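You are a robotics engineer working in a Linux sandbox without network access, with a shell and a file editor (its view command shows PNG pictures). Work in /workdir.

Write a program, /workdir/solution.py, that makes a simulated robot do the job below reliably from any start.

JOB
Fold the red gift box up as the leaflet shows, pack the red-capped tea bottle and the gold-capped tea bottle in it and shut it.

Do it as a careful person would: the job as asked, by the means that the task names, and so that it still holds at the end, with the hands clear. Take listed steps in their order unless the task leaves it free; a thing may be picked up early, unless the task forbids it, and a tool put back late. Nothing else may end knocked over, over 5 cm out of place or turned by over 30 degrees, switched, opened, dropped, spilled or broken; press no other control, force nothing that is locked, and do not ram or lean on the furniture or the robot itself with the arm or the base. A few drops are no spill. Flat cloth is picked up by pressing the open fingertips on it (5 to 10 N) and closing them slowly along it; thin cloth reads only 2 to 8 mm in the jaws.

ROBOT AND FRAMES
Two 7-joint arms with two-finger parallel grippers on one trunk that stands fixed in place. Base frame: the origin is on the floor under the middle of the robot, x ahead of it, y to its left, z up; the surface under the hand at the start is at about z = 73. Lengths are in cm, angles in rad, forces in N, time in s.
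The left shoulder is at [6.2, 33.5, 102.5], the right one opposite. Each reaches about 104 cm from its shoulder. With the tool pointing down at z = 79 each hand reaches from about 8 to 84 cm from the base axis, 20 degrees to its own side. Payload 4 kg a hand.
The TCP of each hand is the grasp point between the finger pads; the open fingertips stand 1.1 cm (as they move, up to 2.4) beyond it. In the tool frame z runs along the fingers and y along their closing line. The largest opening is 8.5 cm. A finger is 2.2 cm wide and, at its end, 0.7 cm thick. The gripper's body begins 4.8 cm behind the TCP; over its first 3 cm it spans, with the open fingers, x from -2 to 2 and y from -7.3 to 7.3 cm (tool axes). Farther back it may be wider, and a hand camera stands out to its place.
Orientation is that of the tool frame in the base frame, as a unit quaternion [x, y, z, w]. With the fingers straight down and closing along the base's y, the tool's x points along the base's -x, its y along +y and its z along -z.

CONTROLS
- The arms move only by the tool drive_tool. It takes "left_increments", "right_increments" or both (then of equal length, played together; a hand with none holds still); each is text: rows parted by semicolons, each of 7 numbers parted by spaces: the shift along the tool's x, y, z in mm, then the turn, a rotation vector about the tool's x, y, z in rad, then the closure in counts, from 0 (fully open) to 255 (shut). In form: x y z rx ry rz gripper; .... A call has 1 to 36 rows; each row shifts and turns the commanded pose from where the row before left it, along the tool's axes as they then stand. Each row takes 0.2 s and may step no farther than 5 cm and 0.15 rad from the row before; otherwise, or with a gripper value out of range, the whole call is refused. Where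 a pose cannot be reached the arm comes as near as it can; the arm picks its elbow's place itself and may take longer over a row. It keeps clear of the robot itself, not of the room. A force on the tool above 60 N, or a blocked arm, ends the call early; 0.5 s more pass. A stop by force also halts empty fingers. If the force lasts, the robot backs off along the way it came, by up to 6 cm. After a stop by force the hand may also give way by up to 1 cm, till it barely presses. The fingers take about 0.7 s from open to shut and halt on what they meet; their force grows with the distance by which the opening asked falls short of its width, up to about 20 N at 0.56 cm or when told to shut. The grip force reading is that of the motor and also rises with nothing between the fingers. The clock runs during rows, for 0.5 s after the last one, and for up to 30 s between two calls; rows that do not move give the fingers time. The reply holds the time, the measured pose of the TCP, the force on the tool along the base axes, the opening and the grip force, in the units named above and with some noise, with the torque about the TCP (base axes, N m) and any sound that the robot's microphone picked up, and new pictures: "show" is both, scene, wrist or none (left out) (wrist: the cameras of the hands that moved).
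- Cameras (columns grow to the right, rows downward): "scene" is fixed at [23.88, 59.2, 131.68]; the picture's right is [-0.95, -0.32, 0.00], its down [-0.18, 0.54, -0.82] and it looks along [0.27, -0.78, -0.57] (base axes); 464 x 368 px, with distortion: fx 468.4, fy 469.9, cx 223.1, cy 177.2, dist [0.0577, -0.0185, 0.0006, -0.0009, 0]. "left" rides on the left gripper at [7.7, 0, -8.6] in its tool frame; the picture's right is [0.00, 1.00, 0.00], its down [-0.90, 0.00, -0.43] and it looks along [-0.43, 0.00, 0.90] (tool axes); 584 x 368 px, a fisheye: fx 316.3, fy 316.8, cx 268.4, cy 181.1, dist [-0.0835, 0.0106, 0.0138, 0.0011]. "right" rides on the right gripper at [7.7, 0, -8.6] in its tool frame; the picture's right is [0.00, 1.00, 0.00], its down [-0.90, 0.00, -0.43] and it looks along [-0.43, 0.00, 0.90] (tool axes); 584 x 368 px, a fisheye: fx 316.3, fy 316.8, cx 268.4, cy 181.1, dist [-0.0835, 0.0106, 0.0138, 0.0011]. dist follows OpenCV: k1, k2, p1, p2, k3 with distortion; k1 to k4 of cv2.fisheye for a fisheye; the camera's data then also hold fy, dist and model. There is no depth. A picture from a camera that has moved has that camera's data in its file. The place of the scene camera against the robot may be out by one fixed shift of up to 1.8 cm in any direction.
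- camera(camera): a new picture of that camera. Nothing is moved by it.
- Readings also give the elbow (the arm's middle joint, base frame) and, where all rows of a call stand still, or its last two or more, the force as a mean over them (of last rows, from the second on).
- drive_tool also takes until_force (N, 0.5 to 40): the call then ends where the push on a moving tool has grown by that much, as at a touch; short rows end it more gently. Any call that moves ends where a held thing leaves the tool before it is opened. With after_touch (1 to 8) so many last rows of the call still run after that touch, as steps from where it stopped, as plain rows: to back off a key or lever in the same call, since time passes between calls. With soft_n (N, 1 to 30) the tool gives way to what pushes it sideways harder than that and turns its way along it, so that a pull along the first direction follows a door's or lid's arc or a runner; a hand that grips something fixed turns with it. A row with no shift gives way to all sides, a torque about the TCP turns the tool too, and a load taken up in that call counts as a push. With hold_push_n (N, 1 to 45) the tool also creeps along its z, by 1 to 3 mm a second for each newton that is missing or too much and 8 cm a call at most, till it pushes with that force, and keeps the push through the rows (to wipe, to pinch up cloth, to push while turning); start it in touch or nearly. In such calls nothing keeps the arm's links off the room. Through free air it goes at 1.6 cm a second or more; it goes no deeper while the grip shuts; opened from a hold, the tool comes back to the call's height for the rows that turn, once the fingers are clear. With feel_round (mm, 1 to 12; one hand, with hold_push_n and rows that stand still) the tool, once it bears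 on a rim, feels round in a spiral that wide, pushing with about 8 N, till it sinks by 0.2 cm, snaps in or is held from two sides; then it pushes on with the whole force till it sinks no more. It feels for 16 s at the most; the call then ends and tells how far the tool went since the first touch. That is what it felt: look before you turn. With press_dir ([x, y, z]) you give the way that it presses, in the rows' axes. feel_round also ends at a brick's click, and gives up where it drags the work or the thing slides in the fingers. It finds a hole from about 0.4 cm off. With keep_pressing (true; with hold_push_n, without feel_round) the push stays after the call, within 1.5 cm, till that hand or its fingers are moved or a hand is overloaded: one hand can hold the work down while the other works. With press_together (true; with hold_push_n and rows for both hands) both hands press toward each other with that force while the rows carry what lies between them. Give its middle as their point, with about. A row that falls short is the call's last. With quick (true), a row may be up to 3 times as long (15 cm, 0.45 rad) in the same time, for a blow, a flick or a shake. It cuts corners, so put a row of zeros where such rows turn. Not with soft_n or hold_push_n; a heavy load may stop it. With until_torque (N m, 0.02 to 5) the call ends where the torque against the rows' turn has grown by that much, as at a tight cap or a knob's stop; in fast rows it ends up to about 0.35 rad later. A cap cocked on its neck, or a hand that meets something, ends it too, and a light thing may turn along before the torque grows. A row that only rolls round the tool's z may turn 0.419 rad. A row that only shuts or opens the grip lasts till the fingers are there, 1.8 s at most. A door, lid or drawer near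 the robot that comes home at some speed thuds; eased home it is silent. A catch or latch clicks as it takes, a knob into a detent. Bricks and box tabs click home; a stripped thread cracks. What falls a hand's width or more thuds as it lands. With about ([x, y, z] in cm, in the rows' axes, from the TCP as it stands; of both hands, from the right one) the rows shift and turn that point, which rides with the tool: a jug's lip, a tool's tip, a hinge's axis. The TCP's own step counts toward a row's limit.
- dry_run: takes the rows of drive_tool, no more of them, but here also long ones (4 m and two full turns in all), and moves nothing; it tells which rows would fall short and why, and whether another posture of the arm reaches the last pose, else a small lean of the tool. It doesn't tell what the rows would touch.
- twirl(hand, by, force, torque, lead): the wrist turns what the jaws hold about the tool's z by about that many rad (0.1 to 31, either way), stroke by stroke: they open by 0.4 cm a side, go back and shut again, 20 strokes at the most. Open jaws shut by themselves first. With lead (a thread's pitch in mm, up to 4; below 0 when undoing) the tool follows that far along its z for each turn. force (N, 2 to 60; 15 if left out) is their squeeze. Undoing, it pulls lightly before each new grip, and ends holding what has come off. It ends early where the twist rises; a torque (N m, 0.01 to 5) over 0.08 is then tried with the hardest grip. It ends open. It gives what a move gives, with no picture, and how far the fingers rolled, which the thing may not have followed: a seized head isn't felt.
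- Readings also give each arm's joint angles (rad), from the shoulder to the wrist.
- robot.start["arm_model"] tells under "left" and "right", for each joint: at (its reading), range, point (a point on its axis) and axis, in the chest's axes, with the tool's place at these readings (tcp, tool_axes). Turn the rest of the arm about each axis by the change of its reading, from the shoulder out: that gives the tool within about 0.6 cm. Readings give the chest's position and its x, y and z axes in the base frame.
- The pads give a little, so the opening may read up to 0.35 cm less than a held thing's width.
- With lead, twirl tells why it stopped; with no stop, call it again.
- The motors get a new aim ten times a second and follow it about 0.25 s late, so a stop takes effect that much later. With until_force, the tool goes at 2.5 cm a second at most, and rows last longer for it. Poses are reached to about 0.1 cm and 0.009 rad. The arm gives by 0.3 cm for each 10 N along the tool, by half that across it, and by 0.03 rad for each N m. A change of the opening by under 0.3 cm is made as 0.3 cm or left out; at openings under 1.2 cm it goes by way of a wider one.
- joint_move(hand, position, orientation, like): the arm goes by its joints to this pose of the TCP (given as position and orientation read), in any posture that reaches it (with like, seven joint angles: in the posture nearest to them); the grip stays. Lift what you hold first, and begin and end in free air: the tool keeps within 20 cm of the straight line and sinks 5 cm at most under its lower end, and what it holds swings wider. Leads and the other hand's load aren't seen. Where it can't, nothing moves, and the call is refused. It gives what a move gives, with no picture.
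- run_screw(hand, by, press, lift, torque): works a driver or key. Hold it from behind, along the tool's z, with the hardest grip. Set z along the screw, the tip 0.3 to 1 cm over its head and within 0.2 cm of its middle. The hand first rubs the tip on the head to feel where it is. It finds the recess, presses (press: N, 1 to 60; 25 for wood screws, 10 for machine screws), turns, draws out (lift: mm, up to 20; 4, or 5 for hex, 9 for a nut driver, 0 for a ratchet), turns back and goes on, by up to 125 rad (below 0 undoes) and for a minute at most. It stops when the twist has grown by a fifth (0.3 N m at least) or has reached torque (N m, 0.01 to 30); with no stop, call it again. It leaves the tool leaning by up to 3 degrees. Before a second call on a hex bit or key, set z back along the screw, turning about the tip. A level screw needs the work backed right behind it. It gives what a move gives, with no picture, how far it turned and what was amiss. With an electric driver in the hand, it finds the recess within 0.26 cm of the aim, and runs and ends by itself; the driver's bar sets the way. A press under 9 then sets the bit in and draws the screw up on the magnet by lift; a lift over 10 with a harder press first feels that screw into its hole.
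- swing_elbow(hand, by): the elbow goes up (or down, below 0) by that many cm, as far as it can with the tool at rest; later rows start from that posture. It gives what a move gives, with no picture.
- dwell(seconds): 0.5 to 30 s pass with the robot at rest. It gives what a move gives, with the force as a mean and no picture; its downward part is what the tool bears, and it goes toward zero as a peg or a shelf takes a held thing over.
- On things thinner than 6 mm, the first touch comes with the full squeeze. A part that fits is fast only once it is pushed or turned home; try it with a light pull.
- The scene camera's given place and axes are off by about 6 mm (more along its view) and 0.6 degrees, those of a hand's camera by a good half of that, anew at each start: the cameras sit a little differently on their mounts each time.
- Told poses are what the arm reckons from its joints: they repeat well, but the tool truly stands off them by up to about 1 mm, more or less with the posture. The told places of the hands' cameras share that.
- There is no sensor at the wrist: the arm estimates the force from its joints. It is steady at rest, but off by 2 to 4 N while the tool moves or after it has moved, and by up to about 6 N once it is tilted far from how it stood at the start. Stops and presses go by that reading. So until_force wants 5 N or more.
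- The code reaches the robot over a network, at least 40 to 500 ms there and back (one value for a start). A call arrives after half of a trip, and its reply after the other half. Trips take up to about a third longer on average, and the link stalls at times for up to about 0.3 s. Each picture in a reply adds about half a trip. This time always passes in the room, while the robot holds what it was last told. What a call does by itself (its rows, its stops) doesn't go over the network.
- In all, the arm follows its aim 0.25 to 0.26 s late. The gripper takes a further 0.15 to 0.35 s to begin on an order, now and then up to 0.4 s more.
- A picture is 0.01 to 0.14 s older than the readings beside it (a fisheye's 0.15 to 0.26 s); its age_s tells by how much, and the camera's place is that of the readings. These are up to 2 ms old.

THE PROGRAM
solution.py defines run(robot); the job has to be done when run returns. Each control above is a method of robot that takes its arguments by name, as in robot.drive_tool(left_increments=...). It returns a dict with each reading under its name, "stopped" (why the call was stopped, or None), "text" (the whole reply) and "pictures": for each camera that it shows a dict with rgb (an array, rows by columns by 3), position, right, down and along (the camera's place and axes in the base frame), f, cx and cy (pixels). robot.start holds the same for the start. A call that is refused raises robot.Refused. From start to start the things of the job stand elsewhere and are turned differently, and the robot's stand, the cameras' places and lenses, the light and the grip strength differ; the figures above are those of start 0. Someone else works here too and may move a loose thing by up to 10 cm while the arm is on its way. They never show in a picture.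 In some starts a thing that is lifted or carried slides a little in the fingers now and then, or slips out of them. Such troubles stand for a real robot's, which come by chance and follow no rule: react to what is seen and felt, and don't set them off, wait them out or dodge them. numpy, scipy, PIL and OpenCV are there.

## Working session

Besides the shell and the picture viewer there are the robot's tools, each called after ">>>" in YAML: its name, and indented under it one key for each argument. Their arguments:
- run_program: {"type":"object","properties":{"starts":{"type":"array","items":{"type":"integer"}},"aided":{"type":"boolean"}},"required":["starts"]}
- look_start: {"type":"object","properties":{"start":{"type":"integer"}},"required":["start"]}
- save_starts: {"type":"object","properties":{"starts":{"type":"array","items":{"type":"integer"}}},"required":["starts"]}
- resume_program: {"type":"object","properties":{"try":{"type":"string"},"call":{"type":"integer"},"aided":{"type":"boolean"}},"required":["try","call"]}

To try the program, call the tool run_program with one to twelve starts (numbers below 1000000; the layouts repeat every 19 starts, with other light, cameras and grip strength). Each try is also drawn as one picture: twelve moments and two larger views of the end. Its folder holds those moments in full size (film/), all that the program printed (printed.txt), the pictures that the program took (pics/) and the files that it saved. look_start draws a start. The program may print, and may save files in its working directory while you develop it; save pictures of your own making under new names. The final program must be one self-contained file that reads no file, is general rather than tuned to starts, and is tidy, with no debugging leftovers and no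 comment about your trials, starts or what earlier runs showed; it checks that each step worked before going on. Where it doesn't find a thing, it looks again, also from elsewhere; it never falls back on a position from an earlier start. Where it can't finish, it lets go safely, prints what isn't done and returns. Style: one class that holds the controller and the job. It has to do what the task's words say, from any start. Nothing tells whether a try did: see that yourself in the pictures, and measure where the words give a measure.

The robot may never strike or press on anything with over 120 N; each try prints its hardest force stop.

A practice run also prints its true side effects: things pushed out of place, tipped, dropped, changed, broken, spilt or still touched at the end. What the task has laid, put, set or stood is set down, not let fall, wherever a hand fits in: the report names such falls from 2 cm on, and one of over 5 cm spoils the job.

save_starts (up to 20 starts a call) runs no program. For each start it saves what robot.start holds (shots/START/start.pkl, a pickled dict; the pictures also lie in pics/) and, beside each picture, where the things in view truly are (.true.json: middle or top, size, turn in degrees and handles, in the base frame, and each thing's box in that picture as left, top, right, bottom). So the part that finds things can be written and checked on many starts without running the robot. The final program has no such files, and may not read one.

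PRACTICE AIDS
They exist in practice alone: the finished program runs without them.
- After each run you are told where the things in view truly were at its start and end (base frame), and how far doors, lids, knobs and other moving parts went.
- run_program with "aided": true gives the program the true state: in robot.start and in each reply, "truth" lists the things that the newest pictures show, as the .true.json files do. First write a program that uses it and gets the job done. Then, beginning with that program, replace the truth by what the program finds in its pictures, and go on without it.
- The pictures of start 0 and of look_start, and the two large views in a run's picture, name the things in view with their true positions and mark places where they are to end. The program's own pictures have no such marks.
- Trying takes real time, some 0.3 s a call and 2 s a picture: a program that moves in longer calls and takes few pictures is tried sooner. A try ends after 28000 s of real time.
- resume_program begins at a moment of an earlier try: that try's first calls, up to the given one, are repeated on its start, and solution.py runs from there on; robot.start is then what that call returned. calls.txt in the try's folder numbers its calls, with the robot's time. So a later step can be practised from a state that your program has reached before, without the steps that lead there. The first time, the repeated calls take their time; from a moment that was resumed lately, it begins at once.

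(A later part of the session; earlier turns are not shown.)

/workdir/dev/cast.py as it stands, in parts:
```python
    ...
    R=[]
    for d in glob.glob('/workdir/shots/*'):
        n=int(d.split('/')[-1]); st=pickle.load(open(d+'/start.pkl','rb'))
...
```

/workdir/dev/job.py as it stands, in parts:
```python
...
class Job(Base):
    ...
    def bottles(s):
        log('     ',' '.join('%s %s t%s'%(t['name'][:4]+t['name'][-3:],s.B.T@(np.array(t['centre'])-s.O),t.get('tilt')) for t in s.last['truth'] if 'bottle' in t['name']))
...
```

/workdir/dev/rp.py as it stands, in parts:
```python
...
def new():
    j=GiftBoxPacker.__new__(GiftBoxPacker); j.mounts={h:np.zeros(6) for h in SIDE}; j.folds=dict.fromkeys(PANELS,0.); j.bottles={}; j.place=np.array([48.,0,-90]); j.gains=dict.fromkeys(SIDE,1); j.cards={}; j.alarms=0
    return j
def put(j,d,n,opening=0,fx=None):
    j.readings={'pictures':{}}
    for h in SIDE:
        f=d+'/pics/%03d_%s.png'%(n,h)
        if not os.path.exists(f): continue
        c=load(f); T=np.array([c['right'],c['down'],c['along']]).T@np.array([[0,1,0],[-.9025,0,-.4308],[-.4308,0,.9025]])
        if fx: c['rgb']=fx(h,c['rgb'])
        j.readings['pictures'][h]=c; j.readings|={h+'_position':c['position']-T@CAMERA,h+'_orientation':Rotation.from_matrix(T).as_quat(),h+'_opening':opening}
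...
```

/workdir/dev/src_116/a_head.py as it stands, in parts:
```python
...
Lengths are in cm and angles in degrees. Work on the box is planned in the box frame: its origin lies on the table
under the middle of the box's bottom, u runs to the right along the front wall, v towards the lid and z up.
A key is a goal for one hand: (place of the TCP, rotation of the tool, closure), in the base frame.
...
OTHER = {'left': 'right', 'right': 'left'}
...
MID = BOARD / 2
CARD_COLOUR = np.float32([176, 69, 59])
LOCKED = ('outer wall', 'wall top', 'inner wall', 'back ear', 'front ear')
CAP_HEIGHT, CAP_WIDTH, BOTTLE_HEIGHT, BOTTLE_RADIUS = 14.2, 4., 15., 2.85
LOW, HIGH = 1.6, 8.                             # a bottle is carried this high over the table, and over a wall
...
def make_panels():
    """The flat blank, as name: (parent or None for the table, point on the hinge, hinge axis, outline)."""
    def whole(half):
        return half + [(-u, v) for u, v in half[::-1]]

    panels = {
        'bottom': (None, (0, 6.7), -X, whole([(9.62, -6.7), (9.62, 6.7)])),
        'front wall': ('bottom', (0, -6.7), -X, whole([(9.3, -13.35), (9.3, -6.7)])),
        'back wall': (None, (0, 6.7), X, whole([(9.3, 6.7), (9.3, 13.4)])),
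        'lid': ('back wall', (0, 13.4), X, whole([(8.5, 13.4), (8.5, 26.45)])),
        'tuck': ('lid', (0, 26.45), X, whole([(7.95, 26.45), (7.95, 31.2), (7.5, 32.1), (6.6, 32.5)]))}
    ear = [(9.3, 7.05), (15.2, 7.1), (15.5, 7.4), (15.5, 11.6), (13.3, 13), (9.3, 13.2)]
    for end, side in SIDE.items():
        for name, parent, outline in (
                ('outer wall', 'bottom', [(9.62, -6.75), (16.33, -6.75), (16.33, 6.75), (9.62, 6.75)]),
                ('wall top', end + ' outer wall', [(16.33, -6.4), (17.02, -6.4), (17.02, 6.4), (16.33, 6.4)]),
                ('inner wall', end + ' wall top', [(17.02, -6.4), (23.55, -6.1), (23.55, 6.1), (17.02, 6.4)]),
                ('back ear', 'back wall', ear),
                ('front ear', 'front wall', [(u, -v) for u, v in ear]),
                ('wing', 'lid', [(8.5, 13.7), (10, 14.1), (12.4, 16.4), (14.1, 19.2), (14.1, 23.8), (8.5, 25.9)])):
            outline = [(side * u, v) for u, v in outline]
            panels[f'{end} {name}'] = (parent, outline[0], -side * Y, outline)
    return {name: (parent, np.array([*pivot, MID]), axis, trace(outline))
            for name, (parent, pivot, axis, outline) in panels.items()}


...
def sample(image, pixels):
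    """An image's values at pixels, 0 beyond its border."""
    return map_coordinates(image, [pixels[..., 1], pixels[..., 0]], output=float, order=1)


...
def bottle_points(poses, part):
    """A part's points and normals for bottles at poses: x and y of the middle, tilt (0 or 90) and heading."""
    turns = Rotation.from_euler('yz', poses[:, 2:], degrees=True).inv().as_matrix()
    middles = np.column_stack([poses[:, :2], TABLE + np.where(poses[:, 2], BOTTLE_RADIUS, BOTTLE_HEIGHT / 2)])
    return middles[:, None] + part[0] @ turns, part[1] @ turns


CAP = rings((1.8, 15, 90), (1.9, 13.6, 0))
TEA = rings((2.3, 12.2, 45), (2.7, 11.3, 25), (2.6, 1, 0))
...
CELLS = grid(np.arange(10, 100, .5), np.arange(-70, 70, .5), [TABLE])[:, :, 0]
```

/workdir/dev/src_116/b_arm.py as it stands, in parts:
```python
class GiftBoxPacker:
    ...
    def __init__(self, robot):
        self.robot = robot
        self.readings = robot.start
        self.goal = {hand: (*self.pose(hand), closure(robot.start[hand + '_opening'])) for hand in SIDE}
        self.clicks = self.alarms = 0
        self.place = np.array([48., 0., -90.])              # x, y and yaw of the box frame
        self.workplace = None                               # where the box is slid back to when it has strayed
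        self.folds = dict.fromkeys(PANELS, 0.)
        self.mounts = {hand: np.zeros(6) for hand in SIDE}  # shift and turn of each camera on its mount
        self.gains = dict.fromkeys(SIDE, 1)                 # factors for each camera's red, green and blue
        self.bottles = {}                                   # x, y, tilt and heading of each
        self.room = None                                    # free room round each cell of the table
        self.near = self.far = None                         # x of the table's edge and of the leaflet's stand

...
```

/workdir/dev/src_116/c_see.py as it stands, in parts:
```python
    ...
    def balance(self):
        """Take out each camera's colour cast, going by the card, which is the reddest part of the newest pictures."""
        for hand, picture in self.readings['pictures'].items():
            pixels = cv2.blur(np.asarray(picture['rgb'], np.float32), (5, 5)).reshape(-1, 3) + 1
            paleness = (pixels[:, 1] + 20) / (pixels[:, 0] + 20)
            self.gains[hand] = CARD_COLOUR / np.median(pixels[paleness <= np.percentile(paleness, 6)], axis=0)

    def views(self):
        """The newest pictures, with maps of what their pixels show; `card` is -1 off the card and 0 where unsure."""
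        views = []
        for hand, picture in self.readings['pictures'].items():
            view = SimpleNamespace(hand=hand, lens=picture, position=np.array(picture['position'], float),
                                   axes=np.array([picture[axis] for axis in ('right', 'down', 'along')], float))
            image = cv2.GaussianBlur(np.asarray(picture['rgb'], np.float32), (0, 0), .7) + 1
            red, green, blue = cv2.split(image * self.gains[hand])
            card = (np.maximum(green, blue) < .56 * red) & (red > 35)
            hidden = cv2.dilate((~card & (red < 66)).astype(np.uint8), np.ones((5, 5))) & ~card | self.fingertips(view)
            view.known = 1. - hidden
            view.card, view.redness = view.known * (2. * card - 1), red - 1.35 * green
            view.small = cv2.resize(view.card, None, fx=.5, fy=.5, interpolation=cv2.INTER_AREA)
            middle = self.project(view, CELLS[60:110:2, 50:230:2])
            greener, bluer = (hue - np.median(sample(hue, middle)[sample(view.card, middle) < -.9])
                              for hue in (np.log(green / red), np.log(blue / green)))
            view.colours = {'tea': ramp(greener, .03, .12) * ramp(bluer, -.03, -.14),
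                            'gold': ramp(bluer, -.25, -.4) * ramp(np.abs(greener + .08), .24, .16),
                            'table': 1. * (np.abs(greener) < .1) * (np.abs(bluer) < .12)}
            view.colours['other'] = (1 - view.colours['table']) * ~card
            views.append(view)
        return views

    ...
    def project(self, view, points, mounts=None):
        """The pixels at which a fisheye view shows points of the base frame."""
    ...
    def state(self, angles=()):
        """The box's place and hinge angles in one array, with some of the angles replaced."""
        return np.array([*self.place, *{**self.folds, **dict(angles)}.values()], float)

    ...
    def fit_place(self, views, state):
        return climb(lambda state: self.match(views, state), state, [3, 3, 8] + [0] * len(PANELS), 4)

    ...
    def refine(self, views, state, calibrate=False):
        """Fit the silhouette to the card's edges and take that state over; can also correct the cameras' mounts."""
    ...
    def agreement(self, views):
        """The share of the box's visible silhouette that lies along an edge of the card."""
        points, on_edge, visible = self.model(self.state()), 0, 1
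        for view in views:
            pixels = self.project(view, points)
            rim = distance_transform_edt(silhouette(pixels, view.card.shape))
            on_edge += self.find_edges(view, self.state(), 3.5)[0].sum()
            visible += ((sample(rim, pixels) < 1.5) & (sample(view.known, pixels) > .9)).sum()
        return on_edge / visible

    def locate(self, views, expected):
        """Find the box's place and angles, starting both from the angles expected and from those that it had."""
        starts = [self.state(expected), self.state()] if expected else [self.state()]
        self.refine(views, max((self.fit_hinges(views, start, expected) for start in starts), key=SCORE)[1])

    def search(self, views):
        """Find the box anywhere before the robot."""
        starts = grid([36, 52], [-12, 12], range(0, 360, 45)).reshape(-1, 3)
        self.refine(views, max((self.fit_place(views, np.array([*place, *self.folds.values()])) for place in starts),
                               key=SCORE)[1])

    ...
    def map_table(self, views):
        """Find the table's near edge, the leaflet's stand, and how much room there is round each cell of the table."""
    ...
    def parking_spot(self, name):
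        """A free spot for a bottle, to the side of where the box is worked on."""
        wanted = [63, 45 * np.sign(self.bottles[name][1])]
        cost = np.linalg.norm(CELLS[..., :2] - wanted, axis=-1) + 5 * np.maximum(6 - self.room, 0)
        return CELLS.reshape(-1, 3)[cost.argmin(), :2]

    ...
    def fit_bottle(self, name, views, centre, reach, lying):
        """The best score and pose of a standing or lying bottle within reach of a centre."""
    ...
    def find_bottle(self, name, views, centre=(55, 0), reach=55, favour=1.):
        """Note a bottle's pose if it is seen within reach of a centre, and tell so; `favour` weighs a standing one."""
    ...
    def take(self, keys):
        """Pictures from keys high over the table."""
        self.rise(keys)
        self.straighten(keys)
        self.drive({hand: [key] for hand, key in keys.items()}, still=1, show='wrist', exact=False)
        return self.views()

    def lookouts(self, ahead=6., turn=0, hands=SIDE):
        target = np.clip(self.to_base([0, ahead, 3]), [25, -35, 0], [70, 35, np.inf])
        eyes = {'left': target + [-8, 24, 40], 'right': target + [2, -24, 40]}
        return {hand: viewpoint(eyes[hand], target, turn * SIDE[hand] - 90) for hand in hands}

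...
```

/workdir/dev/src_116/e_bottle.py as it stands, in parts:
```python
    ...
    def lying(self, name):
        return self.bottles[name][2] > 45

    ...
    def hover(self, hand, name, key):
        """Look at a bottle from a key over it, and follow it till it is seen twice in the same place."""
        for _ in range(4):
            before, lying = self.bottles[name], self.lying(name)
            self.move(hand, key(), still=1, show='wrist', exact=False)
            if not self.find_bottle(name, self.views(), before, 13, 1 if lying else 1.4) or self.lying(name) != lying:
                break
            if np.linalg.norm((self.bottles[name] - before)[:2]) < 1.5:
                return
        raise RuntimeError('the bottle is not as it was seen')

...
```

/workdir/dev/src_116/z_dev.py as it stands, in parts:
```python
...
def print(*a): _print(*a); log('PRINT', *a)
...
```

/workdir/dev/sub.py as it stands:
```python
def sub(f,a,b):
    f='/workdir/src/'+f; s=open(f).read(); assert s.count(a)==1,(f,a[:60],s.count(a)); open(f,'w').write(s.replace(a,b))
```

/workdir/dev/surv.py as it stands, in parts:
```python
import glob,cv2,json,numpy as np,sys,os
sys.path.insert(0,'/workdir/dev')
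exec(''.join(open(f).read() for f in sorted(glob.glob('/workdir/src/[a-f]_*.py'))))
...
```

View /tmp/a.png

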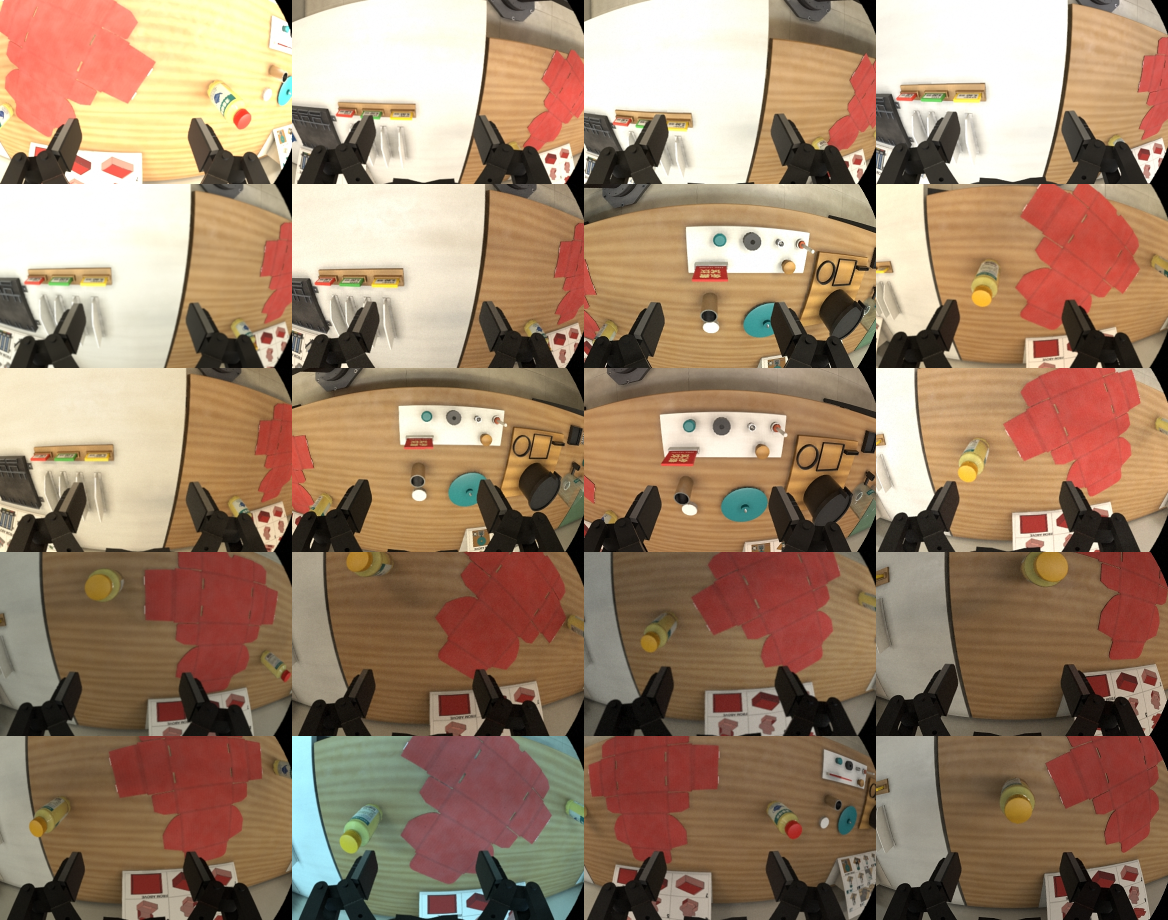

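>>> save_starts:
  starts: [1067,1003,6000,6001,6002,6003,6004,6005,6006,6007,6008,6009,6010,6011,6012,6013,6014,6015,6016,6017]

```text
shots/1067: start.pkl, pics/000_scene.true.json, pics/000_right.true.json, pics/000_left.true.json
shots/1003: start.pkl, pics/000_scene.true.json, pics/000_right.true.json, pics/000_left.true.json
shots/6000: start.pkl, pics/000_scene.true.json, pics/000_right.true.json, pics/000_left.true.json
shots/6001: start.pkl, pics/000_scene.true.json, pics/000_right.true.json, pics/000_left.true.json
shots/6002: start.pkl, pics/000_scene.true.json, pics/000_right.true.json, pics/000_left.true.json
shots/6003: start.pkl, pics/000_scene.true.json, pics/000_right.true.json, pics/000_left.true.json
shots/6004: start.pkl, pics/000_scene.true.json, pics/000_right.true.json, pics/000_left.true.json
shots/6005: start.pkl, pics/000_scene.true.json, pics/000_right.true.json, pics/000_left.true.json
shots/6006: start.pkl, pics/000_scene.true.json, pics/000_right.true.json, pics/000_left.true.json
shots/6007: start.pkl, pics/000_scene.true.json, pics/000_right.true.json, pics/000_left.true.json
shots/6008: start.pkl, pics/000_scene.true.json, pics/000_right.true.json, pics/000_left.true.json
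shots/6009: start.pkl, pics/000_scene.true.json, pics/000_right.true.json, pics/000_left.true.json
shots/6010: start.pkl, pics/000_scene.true.json, pics/000_right.true.json, pics/000_left.true.json
shots/6011: start.pkl, pics/000_scene.true.json, pics/000_right.true.json, pics/000_left.true.json
shots/6012: start.pkl, pics/000_scene.true.json, pics/000_right.true.json, pics/000_left.true.json
shots/6013: start.pkl, pics/000_scene.true.json, pics/000_right.true.json, pics/000_left.true.json
shots/6014: start.pkl, pics/000_scene.true.json, pics/000_right.true.json, pics/000_left.true.json
shots/6015: start.pkl, pics/000_scene.true.json, pics/000_right.true.json, pics/000_left.true.json
shots/6016: start.pkl, pics/000_scene.true.json, pics/000_right.true.json, pics/000_left.true.json
shots/6017: start.pkl, pics/000_scene.true.json, pics/000_right.true.json, pics/000_left.true.json
```

```bash
cd /workdir && cat > dev/sheet.py <<'E'
import sys,cv2,numpy as np
ns=[int(a) for a in sys.argv[1:]]; T=[]
for n in ns:
    for h in ('left','right'):
        im=cv2.resize(cv2.imread(f'/workdir/shots/{n}/pics/000_{h}.png'),(146,92),interpolation=cv2.INTER_AREA)
        cv2.putText(im,f'{n}{h[0]}',(2,10),0,.35,(255,255,0),1); T.append(im)
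while len(T)%8: T.append(T[0]*0)
cv2.imwrite('/tmp/a.png',np.vstack([np.hstack(T[i:i+8]) for i in range(0,len(T),8)]))
E
python3 dev/sheet.py 1067 1003 $(seq 6000 6017)
```

```text
(no output)
```

View /tmp/a.png

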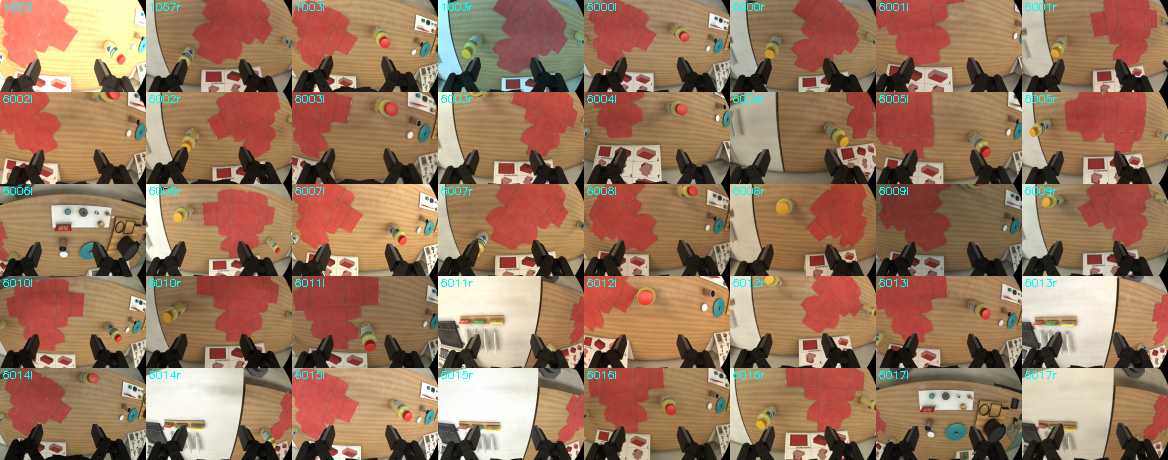

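>>> save_starts:
  starts: [6018,6019,6020,6021,6022,6023,6024,6025,6026,6027,6028,6029,6030,6031,6032,6033,6034,6035,6036,6037]

```text
shots/6018: start.pkl, pics/000_scene.true.json, pics/000_right.true.json, pics/000_left.true.json
shots/6019: start.pkl, pics/000_scene.true.json, pics/000_right.true.json, pics/000_left.true.json
shots/6020: start.pkl, pics/000_scene.true.json, pics/000_right.true.json, pics/000_left.true.json
shots/6021: start.pkl, pics/000_scene.true.json, pics/000_right.true.json, pics/000_left.true.json
shots/6022: start.pkl, pics/000_scene.true.json, pics/000_right.true.json, pics/000_left.true.json
shots/6023: start.pkl, pics/000_scene.true.json, pics/000_right.true.json, pics/000_left.true.json
shots/6024: start.pkl, pics/000_scene.true.json, pics/000_right.true.json, pics/000_left.true.json
shots/6025: start.pkl, pics/000_scene.true.json, pics/000_right.true.json, pics/000_left.true.json
shots/6026: start.pkl, pics/000_scene.true.json, pics/000_right.true.json, pics/000_left.true.json
shots/6027: start.pkl, pics/000_scene.true.json, pics/000_right.true.json, pics/000_left.true.json
shots/6028: start.pkl, pics/000_scene.true.json, pics/000_right.true.json, pics/000_left.true.json
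shots/6029: start.pkl, pics/000_scene.true.json, pics/000_right.true.json, pics/000_left.true.json
shots/6030: start.pkl, pics/000_scene.true.json, pics/000_right.true.json, pics/000_left.true.json
shots/6031: start.pkl, pics/000_scene.true.json, pics/000_right.true.json, pics/000_left.true.json
shots/6032: start.pkl, pics/000_scene.true.json, pics/000_right.true.json, pics/000_left.true.json
shots/6033: start.pkl, pics/000_scene.true.json, pics/000_right.true.json, pics/000_left.true.json
shots/6034: start.pkl, pics/000_scene.true.json, pics/000_right.true.json, pics/000_left.true.json
shots/6035: start.pkl, pics/000_scene.true.json, pics/000_right.true.json, pics/000_left.true.json
shots/6036: start.pkl, pics/000_scene.true.json, pics/000_right.true.json, pics/000_left.true.json
shots/6037: start.pkl, pics/000_scene.true.json, pics/000_right.true.json, pics/000_left.true.json
```

>>> save_starts:
  starts: [6038,6039,6040,6041,6042,6043,6044,6045,6046,6047,6048,6049,6050,6051,6052,6053,6054,6055,6056,6057]

```text
shots/6038: start.pkl, pics/000_scene.true.json, pics/000_right.true.json, pics/000_left.true.json
shots/6039: start.pkl, pics/000_scene.true.json, pics/000_right.true.json, pics/000_left.true.json
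shots/6040: start.pkl, pics/000_scene.true.json, pics/000_right.true.json, pics/000_left.true.json
shots/6041: start.pkl, pics/000_scene.true.json, pics/000_right.true.json, pics/000_left.true.json
shots/6042: start.pkl, pics/000_scene.true.json, pics/000_right.true.json, pics/000_left.true.json
shots/6043: start.pkl, pics/000_scene.true.json, pics/000_right.true.json, pics/000_left.true.json
shots/6044: start.pkl, pics/000_scene.true.json, pics/000_right.true.json, pics/000_left.true.json
shots/6045: start.pkl, pics/000_scene.true.json, pics/000_right.true.json, pics/000_left.true.json
shots/6046: start.pkl, pics/000_scene.true.json, pics/000_right.true.json, pics/000_left.true.json
shots/6047: start.pkl, pics/000_scene.true.json, pics/000_right.true.json, pics/000_left.true.json
shots/6048: start.pkl, pics/000_scene.true.json, pics/000_right.true.json, pics/000_left.true.json
shots/6049: start.pkl, pics/000_scene.true.json, pics/000_right.true.json, pics/000_left.true.json
shots/6050: start.pkl, pics/000_scene.true.json, pics/000_right.true.json, pics/000_left.true.json
shots/6051: start.pkl, pics/000_scene.true.json, pics/000_right.true.json, pics/000_left.true.json
shots/6052: start.pkl, pics/000_scene.true.json, pics/000_right.true.json, pics/000_left.true.json
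shots/6053: start.pkl, pics/000_scene.true.json, pics/000_right.true.json, pics/000_left.true.json
shots/6054: start.pkl, pics/000_scene.true.json, pics/000_right.true.json, pics/000_left.true.json
shots/6055: start.pkl, pics/000_scene.true.json, pics/000_right.true.json, pics/000_left.true.json
shots/6056: start.pkl, pics/000_scene.true.json, pics/000_right.true.json, pics/000_left.true.json
shots/6057: start.pkl, pics/000_scene.true.json, pics/000_right.true.json, pics/000_left.true.json
```

>>> save_starts:
  starts: [6058,6059,6060,6061,6062,6063,6064,6065,6066,6067,6068,6069,6070,6071,6072,6073,6074,6075,6076,6077]

```text
shots/6058: start.pkl, pics/000_scene.true.json, pics/000_right.true.json, pics/000_left.true.json
shots/6059: start.pkl, pics/000_scene.true.json, pics/000_right.true.json, pics/000_left.true.json
shots/6060: start.pkl, pics/000_scene.true.json, pics/000_right.true.json, pics/000_left.true.json
shots/6061: start.pkl, pics/000_scene.true.json, pics/000_right.true.json, pics/000_left.true.json
shots/6062: start.pkl, pics/000_scene.true.json, pics/000_right.true.json, pics/000_left.true.json
shots/6063: start.pkl, pics/000_scene.true.json, pics/000_right.true.json, pics/000_left.true.json
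shots/6064: start.pkl, pics/000_scene.true.json, pics/000_right.true.json, pics/000_left.true.json
shots/6065: start.pkl, pics/000_scene.true.json, pics/000_right.true.json, pics/000_left.true.json
shots/6066: start.pkl, pics/000_scene.true.json, pics/000_right.true.json, pics/000_left.true.json
shots/6067: start.pkl, pics/000_scene.true.json, pics/000_right.true.json, pics/000_left.true.json
shots/6068: start.pkl, pics/000_scene.true.json, pics/000_right.true.json, pics/000_left.true.json
shots/6069: start.pkl, pics/000_scene.true.json, pics/000_right.true.json, pics/000_left.true.json
shots/6070: start.pkl, pics/000_scene.true.json, pics/000_right.true.json, pics/000_left.true.json
shots/6071: start.pkl, pics/000_scene.true.json, pics/000_right.true.json, pics/000_left.true.json
shots/6072: start.pkl, pics/000_scene.true.json, pics/000_right.true.json, pics/000_left.true.json
shots/6073: start.pkl, pics/000_scene.true.json, pics/000_right.true.json, pics/000_left.true.json
shots/6074: start.pkl, pics/000_scene.true.json, pics/000_right.true.json, pics/000_left.true.json
shots/6075: start.pkl, pics/000_scene.true.json, pics/000_right.true.json, pics/000_left.true.json
shots/6076: start.pkl, pics/000_scene.true.json, pics/000_right.true.json, pics/000_left.true.json
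shots/6077: start.pkl, pics/000_scene.true.json, pics/000_right.true.json, pics/000_left.true.json
```

>>> save_starts:
  starts: [6078,6079,6080,6081,6082,6083,6084,6085,6086,6087,6088,6089,6090,6091,6092,6093,6094,6095,6096,6097]

```text
shots/6078: start.pkl, pics/000_scene.true.json, pics/000_right.true.json, pics/000_left.true.json
shots/6079: start.pkl, pics/000_scene.true.json, pics/000_right.true.json, pics/000_left.true.json
shots/6080: start.pkl, pics/000_scene.true.json, pics/000_right.true.json, pics/000_left.true.json
shots/6081: start.pkl, pics/000_scene.true.json, pics/000_right.true.json, pics/000_left.true.json
shots/6082: start.pkl, pics/000_scene.true.json, pics/000_right.true.json, pics/000_left.true.json
shots/6083: start.pkl, pics/000_scene.true.json, pics/000_right.true.json, pics/000_left.true.json
shots/6084: start.pkl, pics/000_scene.true.json, pics/000_right.true.json, pics/000_left.true.json
shots/6085: start.pkl, pics/000_scene.true.json, pics/000_right.true.json, pics/000_left.true.json
shots/6086: start.pkl, pics/000_scene.true.json, pics/000_right.true.json, pics/000_left.true.json
shots/6087: start.pkl, pics/000_scene.true.json, pics/000_right.true.json, pics/000_left.true.json
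shots/6088: start.pkl, pics/000_scene.true.json, pics/000_right.true.json, pics/000_left.true.json
shots/6089: start.pkl, pics/000_scene.true.json, pics/000_right.true.json, pics/000_left.true.json
shots/6090: start.pkl, pics/000_scene.true.json, pics/000_right.true.json, pics/000_left.true.json
shots/6091: start.pkl, pics/000_scene.true.json, pics/000_right.true.json, pics/000_left.true.json
shots/6092: start.pkl, pics/000_scene.true.json, pics/000_right.true.json, pics/000_left.true.json
shots/6093: start.pkl, pics/000_scene.true.json, pics/000_right.true.json, pics/000_left.true.json
shots/6094: start.pkl, pics/000_scene.true.json, pics/000_right.true.json, pics/000_left.true.json
shots/6095: start.pkl, pics/000_scene.true.json, pics/000_right.true.json, pics/000_left.true.json
shots/6096: start.pkl, pics/000_scene.true.json, pics/000_right.true.json, pics/000_left.true.json
shots/6097: start.pkl, pics/000_scene.true.json, pics/000_right.true.json, pics/000_left.true.json
```

>>> save_starts:
  starts: [6098,6099,6100,6101,6102,6103,6104,6105,6106,6107,6108,6109,6110,6111,6112,6113,6114,6115,6116,6117]

```text
shots/6098: start.pkl, pics/000_scene.true.json, pics/000_right.true.json, pics/000_left.true.json
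shots/6099: start.pkl, pics/000_scene.true.json, pics/000_right.true.json, pics/000_left.true.json
shots/6100: start.pkl, pics/000_scene.true.json, pics/000_right.true.json, pics/000_left.true.json
shots/6101: start.pkl, pics/000_scene.true.json, pics/000_right.true.json, pics/000_left.true.json
shots/6102: start.pkl, pics/000_scene.true.json, pics/000_right.true.json, pics/000_left.true.json
shots/6103: start.pkl, pics/000_scene.true.json, pics/000_right.true.json, pics/000_left.true.json
shots/6104: start.pkl, pics/000_scene.true.json, pics/000_right.true.json, pics/000_left.true.json
shots/6105: start.pkl, pics/000_scene.true.json, pics/000_right.true.json, pics/000_left.true.json
shots/6106: start.pkl, pics/000_scene.true.json, pics/000_right.true.json, pics/000_left.true.json
shots/6107: start.pkl, pics/000_scene.true.json, pics/000_right.true.json, pics/000_left.true.json
shots/6108: start.pkl, pics/000_scene.true.json, pics/000_right.true.json, pics/000_left.true.json
shots/6109: start.pkl, pics/000_scene.true.json, pics/000_right.true.json, pics/000_left.true.json
shots/6110: start.pkl, pics/000_scene.true.json, pics/000_right.true.json, pics/000_left.true.json
shots/6111: start.pkl, pics/000_scene.true.json, pics/000_right.true.json, pics/000_left.true.json
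shots/6112: start.pkl, pics/000_scene.true.json, pics/000_right.true.json, pics/000_left.true.json
shots/6113: start.pkl, pics/000_scene.true.json, pics/000_right.true.json, pics/000_left.true.json
shots/6114: start.pkl, pics/000_scene.true.json, pics/000_right.true.json, pics/000_left.true.json
shots/6115: start.pkl, pics/000_scene.true.json, pics/000_right.true.json, pics/000_left.true.json
shots/6116: start.pkl, pics/000_scene.true.json, pics/000_right.true.json, pics/000_left.true.json
shots/6117: start.pkl, pics/000_scene.true.json, pics/000_right.true.json, pics/000_left.true.json
```

>>> save_starts:
  starts: [6118,6119,6120,6121,6122,6123,6124,6125,6126,6127,6128,6129,6130,6131,6132,6133,6134,6135,6136,6137]

```text
shots/6118: start.pkl, pics/000_scene.true.json, pics/000_right.true.json, pics/000_left.true.json
shots/6119: start.pkl, pics/000_scene.true.json, pics/000_right.true.json, pics/000_left.true.json
shots/6120: start.pkl, pics/000_scene.true.json, pics/000_right.true.json, pics/000_left.true.json
shots/6121: start.pkl, pics/000_scene.true.json, pics/000_right.true.json, pics/000_left.true.json
shots/6122: start.pkl, pics/000_scene.true.json, pics/000_right.true.json, pics/000_left.true.json
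shots/6123: start.pkl, pics/000_scene.true.json, pics/000_right.true.json, pics/000_left.true.json
shots/6124: start.pkl, pics/000_scene.true.json, pics/000_right.true.json, pics/000_left.true.json
shots/6125: start.pkl, pics/000_scene.true.json, pics/000_right.true.json, pics/000_left.true.json
shots/6126: start.pkl, pics/000_scene.true.json, pics/000_right.true.json, pics/000_left.true.json
shots/6127: start.pkl, pics/000_scene.true.json, pics/000_right.true.json, pics/000_left.true.json
shots/6128: start.pkl, pics/000_scene.true.json, pics/000_right.true.json, pics/000_left.true.json
shots/6129: start.pkl, pics/000_scene.true.json, pics/000_right.true.json, pics/000_left.true.json
shots/6130: start.pkl, pics/000_scene.true.json, pics/000_right.true.json, pics/000_left.true.json
shots/6131: start.pkl, pics/000_scene.true.json, pics/000_right.true.json, pics/000_left.true.json
shots/6132: start.pkl, pics/000_scene.true.json, pics/000_right.true.json, pics/000_left.true.json
shots/6133: start.pkl, pics/000_scene.true.json, pics/000_right.true.json, pics/000_left.true.json
shots/6134: start.pkl, pics/000_scene.true.json, pics/000_right.true.json, pics/000_left.true.json
shots/6135: start.pkl, pics/000_scene.true.json, pics/000_right.true.json, pics/000_left.true.json
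shots/6136: start.pkl, pics/000_scene.true.json, pics/000_right.true.json, pics/000_left.true.json
shots/6137: start.pkl, pics/000_scene.true.json, pics/000_right.true.json, pics/000_left.true.json
```

```bash
cd /workdir && cat > dev/expo.py <<'E'
from rp import *
seen={}
for d in sorted(glob.glob('/workdir/shots/*'))+sorted(glob.glob('/workdir/runs/*_start*')):
    n=int(re.search(r'(\d+)$',d)[1]) if re.search(r'(\d+)$',d) else None
    for h in ('left','right','scene'):
        f=d+'/pics/000_%s.png'%h
        if (n,h) in seen or not os.path.exists(f): continue
        im=cv2.imread(f)[...,::-1].astype(np.float32); g=im.mean(axis=2)
        p=cv2.blur(im,(5,5)).reshape(-1,3)+1; r=(p[:,1]+20)/(p[:,0]+20); c=np.median(p[r<=np.percentile(r,1)],axis=0)
        noise=np.median(np.abs(g-cv2.blur(g,(3,3))))+.02
        gr=lambda s: np.percentile(np.hypot(*np.gradient(cv2.GaussianBlur(g,(0,0),s))),99.5)
        seen[n,h]=(np.log(c.mean()),np.log(c[1]/c[0]),np.log(c[2]/c[1]),np.log(noise),np.log(gr(.7)/gr(3)),np.percentile(g,4),f)
ims=[]
for grp in (('left','right'),('scene',)):
    K=[k for k in seen if k[1] in grp]; A=np.array([seen[k][:6] for k in K]); m=np.median(A,axis=0); s=1.48*np.median(np.abs(A-m),axis=0); Zs=(A-m)/s
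    print(len(K),m,s)
    for i in np.argsort(-np.abs(Zs).max(axis=1))[:12 if len(grp)>1 else 8]:
        print(K[i],Zs[i].round(1)); im=cv2.resize(cv2.imread(seen[K[i]][6]),(292,184),interpolation=cv2.INTER_AREA); cv2.putText(im,str(K[i]),(2,12),0,.45,(255,255,0),1); ims.append(im)
cv2.imwrite('/tmp/a.png',np.vstack([np.hstack(ims[i:i+4]) for i in range(0,20,4)]))
E
cd dev && python3 expo.py
```

```text
638 [ 4.45 -1.06 -0.18 -0.27  0.95 20.33] [0.19 0.08 0.05 0.41 0.09 4.44]
(1067, 'left') [ 2.9  1.8  0.2 -1.4 -0.8  7.5]
(6067, 'left') [ 2.8  1.3 -0.1  0.   0.3  6.9]
(6043, 'left') [ 0.7  5.5  1.2  0.7 -0.2 -1. ]
(1003, 'right') [-0.4  5.   4.7  0.   0.3  0.3]
(6094, 'left') [ 0.  -4.5 -1.7 -0.2 -0.7 -0.5]
(5066, 'left') [ 0.6 -3.7 -1.   0.3 -0.1 -0.3]
(6130, 'left') [ 1.  -3.7 -1.4  0.3  0.5  0.2]
(5099, 'left') [-0.3 -3.7 -1.9 -1.2 -1.7 -1.2]
(6120, 'left') [ 0.6 -3.6 -0.9 -0.1 -2.   0.5]
(5080, 'left') [ 0.5 -3.6  0.7  1.  -1.1  0.2]
(1059, 'left') [ 0.1 -3.6 -2.3 -0.8 -1.5 -0.1]
(5047, 'left') [ 0.4 -3.5 -1.2  1.6  1.4 -0.6]
319 [ 4.38 -1.02 -0.19 -0.1   1.15 34.33] [0.15 0.09 0.04 0.41 0.08 8.88]
(5030, 'scene') [ 2.1  4.  -0.6 -0.5 -1.  -0.2]
(1052, 'scene') [ 0.6  1.6  3.1  1.1 -1.4  0.3]
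(17, 'scene') [-2.  -3.1 -1.4 -1.1 -0.3 -1.6]
(1059, 'scene') [-1.  -1.  -3.1 -0.8 -0.8 -1.1]
(6081, 'scene') [-0.6  0.1  3.   0.1 -0.6 -0.2]
(1021, 'scene') [-2.9 -1.8 -1.7  0.4  0.6 -2.3]
(1016, 'scene') [ 0.3  1.1  2.9  0.8  0.8 -0.8]
(5049, 'scene') [-2.9 -2.  -1.   1.3 -0.6 -1.8]
```

View /tmp/a.png

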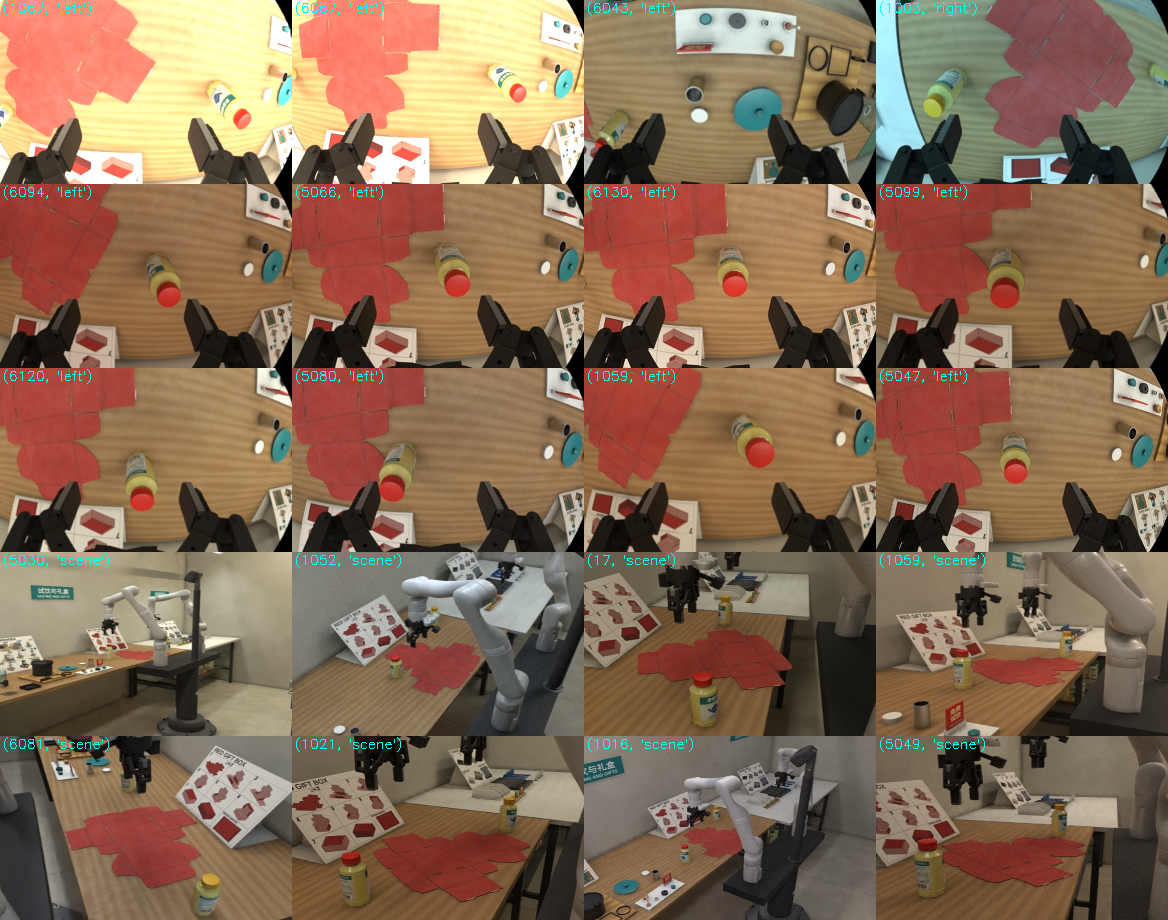

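```bash
cd /workdir && for d in runs/0[89]* runs/1*; do [ -f $d/records.pkl ] && echo -n "$(basename $d):$(ls $d/pics/*.png | wc -l) "; done; echo; cat > /tmp/t.py <<'E'
import sys; sys.path.insert(0,'/workdir/dev')
from rp import *
def stats(d,n,h,pose,opening,gains):
    j=new(); j.gains=gains; put(j,d,n,opening); v=[w for w in j.views() if w.hand==h][0]
    im=cv2.GaussianBlur(np.float32(v.lens['rgb']),(0,0),.7)+1
    for nm,part in (('cap',CAP),('tea',TEA)):
        P,N=bottle_points(np.array([pose],float),part); s=v.position-P; w=((s*N).sum(-1)/np.linalg.norm(s,axis=-1)>.35)[0]
        px=j.project(v,P)[0][w]; C=np.array([sample(im[...,c],px) for c in range(3)]).T; B=C*gains[h]
        print(d[-4:],n,h,nm,np.median(C,axis=0).round(),'G/R',np.percentile(B[:,1]/B[:,0],[15,50,85]),'B/G',np.percentile(B[:,2]/B[:,1],[15,50,85]))
    px=j.project(v,CELLS[60:110:2,50:230:2]); m=sample(v.card,px)<-.9; C=np.array([sample(im[...,c],px[m]) for c in range(3)]).T; B=C*gains[h]
    print('      table',np.median(C,axis=0).round(),'G/R',np.percentile(B[:,1]/B[:,0],[5,50,95]),'B/G',np.percentile(B[:,2]/B[:,1],[5,50,95]))
d='/workdir/runs/117_start1067'; j=new(); put(j,d,9); j.balance(); g=j.gains; g['left'][0]=g['left'][1]
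stats(d,52,'left',[58.1,43.1,0,0],8.5,g); stats(d,31,'left',[58.1,43.1,0,0],0,g); stats(d,14,'left',[65.6,-23.6,0,0],0,g)
stats(d,37,'right',[65.6,-23.6,0,0],8.5,g); stats(d,31,'right',[65.6,-23.6,0,0],0,g); stats(d,14,'right',[58.1,43.1,0,0],0,g)
for n in (9,250):
    put(j,d,n); im=cv2.GaussianBlur(np.float32(j.readings['pictures']['left']['rgb']),(0,0),.7)+1
    m=cv2.erode(((im[...,1]<185)&(im[...,0]>250)).astype(np.uint8),np.ones((5,5)))>0; B=im[m]*g['left']
    print('card G',np.percentile(B[:,1],[1,50,99]),'B/G',np.percentile(B[:,2]/B[:,1],[1,5,50,99]))
E
python3 /tmp/t.py
```

```text
080_start893:0 081_start893:0 083_start893:0 084_start893:0 085_start893:0 086_start893:0 087_start893:95 088_start1:109 088_start104:57 088_start12:59 088_start14:54 088_start21:54 088_start3:54 088_start4:56 088_start5:60 088_start8:109 088_start813:54 088_start873:57 088_start893:112 089_start813:13 090_start10:109 090_start104:112 090_start12:109 090_start14:109 090_start21:109 090_start3:109 090_start4:109 090_start5:109 090_start6:112 090_start7:112 090_start813:109 090_start873:112 097_start1003:111 097_start1009:111 097_start1010:132 097_start1012:111 102_start1012:19 103_start1009:22 106_start1048:39 107_start1048:53 108_start1048:138 109_start1048:96 110_start1048:162 111_start1010:35 111_start1048:35 111_start502:35 111_start653:11 111_start813:35 112_start1025:47 113_start1025:28 114_start1025:16 115_start1025:33 
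1067 52 left cap [252. 164. 129.] G/R [0.55 0.65 0.71] B/G [0.75 0.83 0.89]
1067 52 left tea [256. 255. 166.] G/R [0.56 1.   1.  ] B/G [0.65 0.68 0.87]
      table [256. 162. 137.] G/R [0.57 0.64 1.  ] B/G [0.69 0.85 0.87]
1067 31 left cap [248. 152. 125.] G/R [0.57 0.6  0.76] B/G [0.74 0.78 0.85]
1067 31 left tea [256. 255. 163.] G/R [0.64 1.   1.  ] B/G [0.65 0.68 0.8 ]
      table [256. 243. 166.] G/R [0.57 0.95 1.  ] B/G [0.67 0.72 0.87]
1067 14 left cap [254. 245. 106.] G/R [0.85 0.96 1.  ] B/G [0.31 0.44 0.72]
1067 14 left tea [255. 253. 165.] G/R [0.8 1.  1. ] B/G [0.61 0.66 0.75]
      table [256. 234. 159.] G/R [0.57 0.92 1.  ] B/G [0.67 0.71 0.87]
1067 37 right cap [208. 162.  69.] G/R [0.72 0.76 0.79] B/G [0.36 0.43 0.48]
1067 37 right tea [186. 163.  86.] G/R [0.77 0.88 0.92] B/G [0.47 0.55 0.58]
      table [174. 140. 100.] G/R [0.74 0.79 0.81] B/G [0.55 0.7  0.73]
1067 31 right cap [192. 146.  66.] G/R [0.74 0.76 0.78] B/G [0.39 0.44 0.54]
1067 31 right tea [174. 158.  87.] G/R [0.78 0.9  0.92] B/G [0.45 0.56 0.59]
      table [161. 130.  94.] G/R [0.77 0.79 0.81] B/G [0.69 0.71 0.73]
1067 14 right cap [143.  67.  42.] G/R [0.29 0.44 0.56] B/G [0.62 0.79 0.91]
1067 14 right tea [143. 133.  80.] G/R [0.82 0.9  0.91] B/G [0.56 0.59 0.6 ]
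      table [158. 127.  91.] G/R [0.76 0.79 0.8 ] B/G [0.67 0.7  0.73]
card G [65.1  71.67 78.35] B/G [0.84 0.85 0.86 0.88]
card G [51.08 59.86 73.  ] B/G [0.84 0.84 0.86 0.88]ls: cannot access 'runs/080_start893/pics/*.png': No such file or directory
ls: cannot access 'runs/081_start893/pics/*.png': No such file or directory
ls: cannot access 'runs/083_start893/pics/*.png': No such file or directory
ls: cannot access 'runs/084_start893/pics/*.png': No such file or directory
ls: cannot access 'runs/085_start893/pics/*.png': No such file or directory
ls: cannot access 'runs/086_start893/pics/*.png': No such file or directory
```

```bash
cd /workdir/dev && python3 - <<'E'
from sub import sub
sub('a_head.py',"""CARD_COLOUR = np.float32([176, 69, 59])
""","""CARD_COLOUR = np.float32([176, 69, 59])
CLIPPED = 250                                   # a colour value above this is overexposed
""")
sub('b_arm.py',"""        self.bottles = {}   ""","""        self.dazzled = set()                                # hands whose cameras overexpose the card and the table
        self.bottles = {}   """)
sub('c_see.py',"""            self.gains[hand] = CARD_COLOUR / np.median(pixels[paleness <= np.percentile(paleness, 6)], axis=0)
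""","""            card = np.median(pixels[paleness <= np.percentile(paleness, 6)], axis=0)
            self.gains[hand] = CARD_COLOUR / card
            if card[0] > CLIPPED:
                self.dazzled.add(hand)
                self.gains[hand][0] = self.gains[hand][:2].min()

    def channels(self, view):
        \"\"\"A view's balanced red, green and blue, and where red was clipped; there it is taken as of card or wood.\"\"\"
        image = cv2.GaussianBlur(np.asarray(view.lens['rgb'], np.float32), (0, 0), .7) + 1
        red, green, blue = cv2.split(image * self.gains[view.hand])
        clipped, like_card = image[..., 0] > CLIPPED, (green < 100) & (blue > .77 * green)
        return np.maximum(red, clipped * green * np.where(like_card, 2.55, 1.28)), green, blue, clipped
""")
sub('c_see.py',"""            image = cv2.GaussianBlur(np.asarray(picture['rgb'], np.float32), (0, 0), .7) + 1
            red, green, blue = cv2.split(image * self.gains[hand])
""","""            red, green, blue, clipped = self.channels(view)
""")
sub('c_see.py',"""            view.known = 1. - hidden
""","""            view.known = 1. - hidden
            view.unclipped = view.known * (card | ~clipped)     # elsewhere tea can't be told from the table
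""")
sub('c_see.py',"""sample(view.known, pixels)
                hits""","""sample(view.known if part is CAP else view.unclipped, pixels)
                hits""")
sub('e_bottle.py',"""            if not self.find_bottle(name, self.views(), before, 13, 1 if lying else 1.4) or self.lying(name) != lying:
""","""            views = self.views()
            if hand in self.dazzled:
                views += self.take(self.lookouts(hands=[OTHER[hand]]))
            if not self.find_bottle(name, views, before, 13, 1 if lying else 1.4) or self.lying(name) != lying:
""")
E
cat > /tmp/t.py <<'E'
import sys; sys.path.insert(0,'/workdir/dev')
from rp import *
d='/workdir/runs/117_start1067'
j=new(); j.dazzled=set(); put(j,d,9); j.balance(); print(j.gains,j.dazzled)
def V(n,o=0): put(j,d,n,o); return j.views()
P=[V(14)]; j.search(P[0]); P+=[V(19),V(25),V(31)]; views=sum(P,[]); j.refine(views,j.fit_place(views,j.state())[1],calibrate=True)
print(j.place,[round(j.agreement(p),2) for p in P],j.mounts)
for n in ('gold','red'): print(n,j.fit_bottle(n,views,(55,0),55,False)); j.find_bottle(n,views)
j.map_table(views); print(j.near,j.far,[j.parking_spot(n) for n in j.bottles])
v=V(52,8.5); print('hover',j.fit_bottle('red',v,j.bottles['red'],13,False)); v+=V(64)[1:]; print('hover2',[j.fit_bottle('red',v,j.bottles['red'],13,l) for l in (False,True)])
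rows=[]
for n,o in ((9,0),(52,8.5),(250,0)):
    put(j,d,n,o); v=j.views()[0]
    rows.append(np.dstack([(v.card+1)*127,v.colours['tea']*255,v.colours['table']*120]).astype(np.uint8))
cv2.imwrite('/tmp/a.png',cv2.resize(np.hstack(rows)[...,::-1],None,fx=.7,fy=.7))
j.place=np.array([50.3,.2,-90]); j.folds|={'front wall':72,'back wall':66,'right back ear':88,'right front ear':88}
for n in (231,250,269,288,361):
    v=V(n); j.locate(v,{'left back ear':88,'left front ear':88}); print(n,j.place,round(j.agreement(v),2),{k:round(a) for k,a in j.folds.items() if abs(a)>1})
E
python3 /tmp/t.py; echo OLD; SRC=/workdir/dev/src_116 python3 /tmp/t.py | tail -5; python3 /tmp/t.py >/dev/null
```

```text
{'left': array([0.48, 0.48, 0.49], dtype=float32), 'right': array([0.98, 0.95, 0.93], dtype=float32)} {'left'}
[ 44.37   3.18 238.72] [np.float64(0.71), np.float64(0.69), np.float64(0.68), np.float64(0.69)] {'left': array([-0.07,  0.07, -0.35,  0.  ,  0.01, -0.  ]), 'right': array([ 0.01,  0.44, -0.1 ,  0.  , -0.01,  0.  ])}
gold (np.float64(0.44543924423676423), array([ 65.58, -23.64,   0.  ,   0.  ]))
red (np.float64(0.35086903758657473), array([57.85, 43.1 ,  0.  ,  0.  ]))
30.0 80.5 [array([ 63. , -39.5]), array([63., 45.])]
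hover (np.float64(0.029006415979940782), array([59.95, 42.55,  0.  ,  0.  ]))
hover2 [(np.float64(0.30755719651461194), array([58.3, 43.1,  0. ,  0. ])), (np.float64(0.036759043881750456), array([ 57.7,  49.8,  90. , 251.8]))]
231 [ 50.02  -0.09 -90.08] 0.81 {'front wall': 68, 'back wall': 66, 'left back ear': -2, 'left front ear': -2, 'right back ear': 89, 'right front ear': 90}
250 [ 50.09  -0.03 -90.08] 0.88 {'front wall': 67, 'back wall': 66, 'left back ear': 91, 'left front ear': 93, 'right back ear': 90, 'right front ear': 91}
269 [ 50.1    0.02 -90.02] 0.87 {'front wall': 64, 'back wall': 62, 'left back ear': 92, 'left front ear': 93, 'right back ear': 90, 'right front ear': 92}
288 [ 50.12   0.03 -90.07] 0.87 {'front wall': 63, 'back wall': 60, 'left back ear': 94, 'left front ear': 93, 'right back ear': 90, 'right front ear': 92}
361 [ 50.23   0.22 -90.04] 0.9 {'front wall': 61, 'back wall': 58, 'left back ear': 94, 'left front ear': 94, 'right back ear': 90, 'right front ear': 92}
OLD
231 [ 50.04  -0.16 -90.2 ] 0.76 {'front wall': 68, 'back wall': 66, 'left back ear': -4, 'left front ear': -4, 'right back ear': 89, 'right front ear': 88}
250 [ 50.1   -0.12 -90.16] 0.75 {'front wall': 66, 'back wall': 66, 'left back ear': -54, 'left front ear': 31, 'right back ear': 90, 'right front ear': 89}
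269 [ 50.12  -0.06 -90.13] 0.76 {'front wall': 64, 'back wall': 62, 'left back ear': -64, 'left front ear': 35, 'right back ear': 90, 'right front ear': 89}
288 [ 50.13  -0.04 -90.15] 0.74 {'front wall': 63, 'back wall': 61, 'left back ear': -59, 'left front ear': 35, 'right back ear': 90, 'right front ear': 90}
361 [ 50.24   0.15 -90.05] 0.72 {'front wall': 61, 'back wall': 59, 'left back ear': -58, 'left front ear': 37, 'right back ear': 90, 'right front ear': 90}
```

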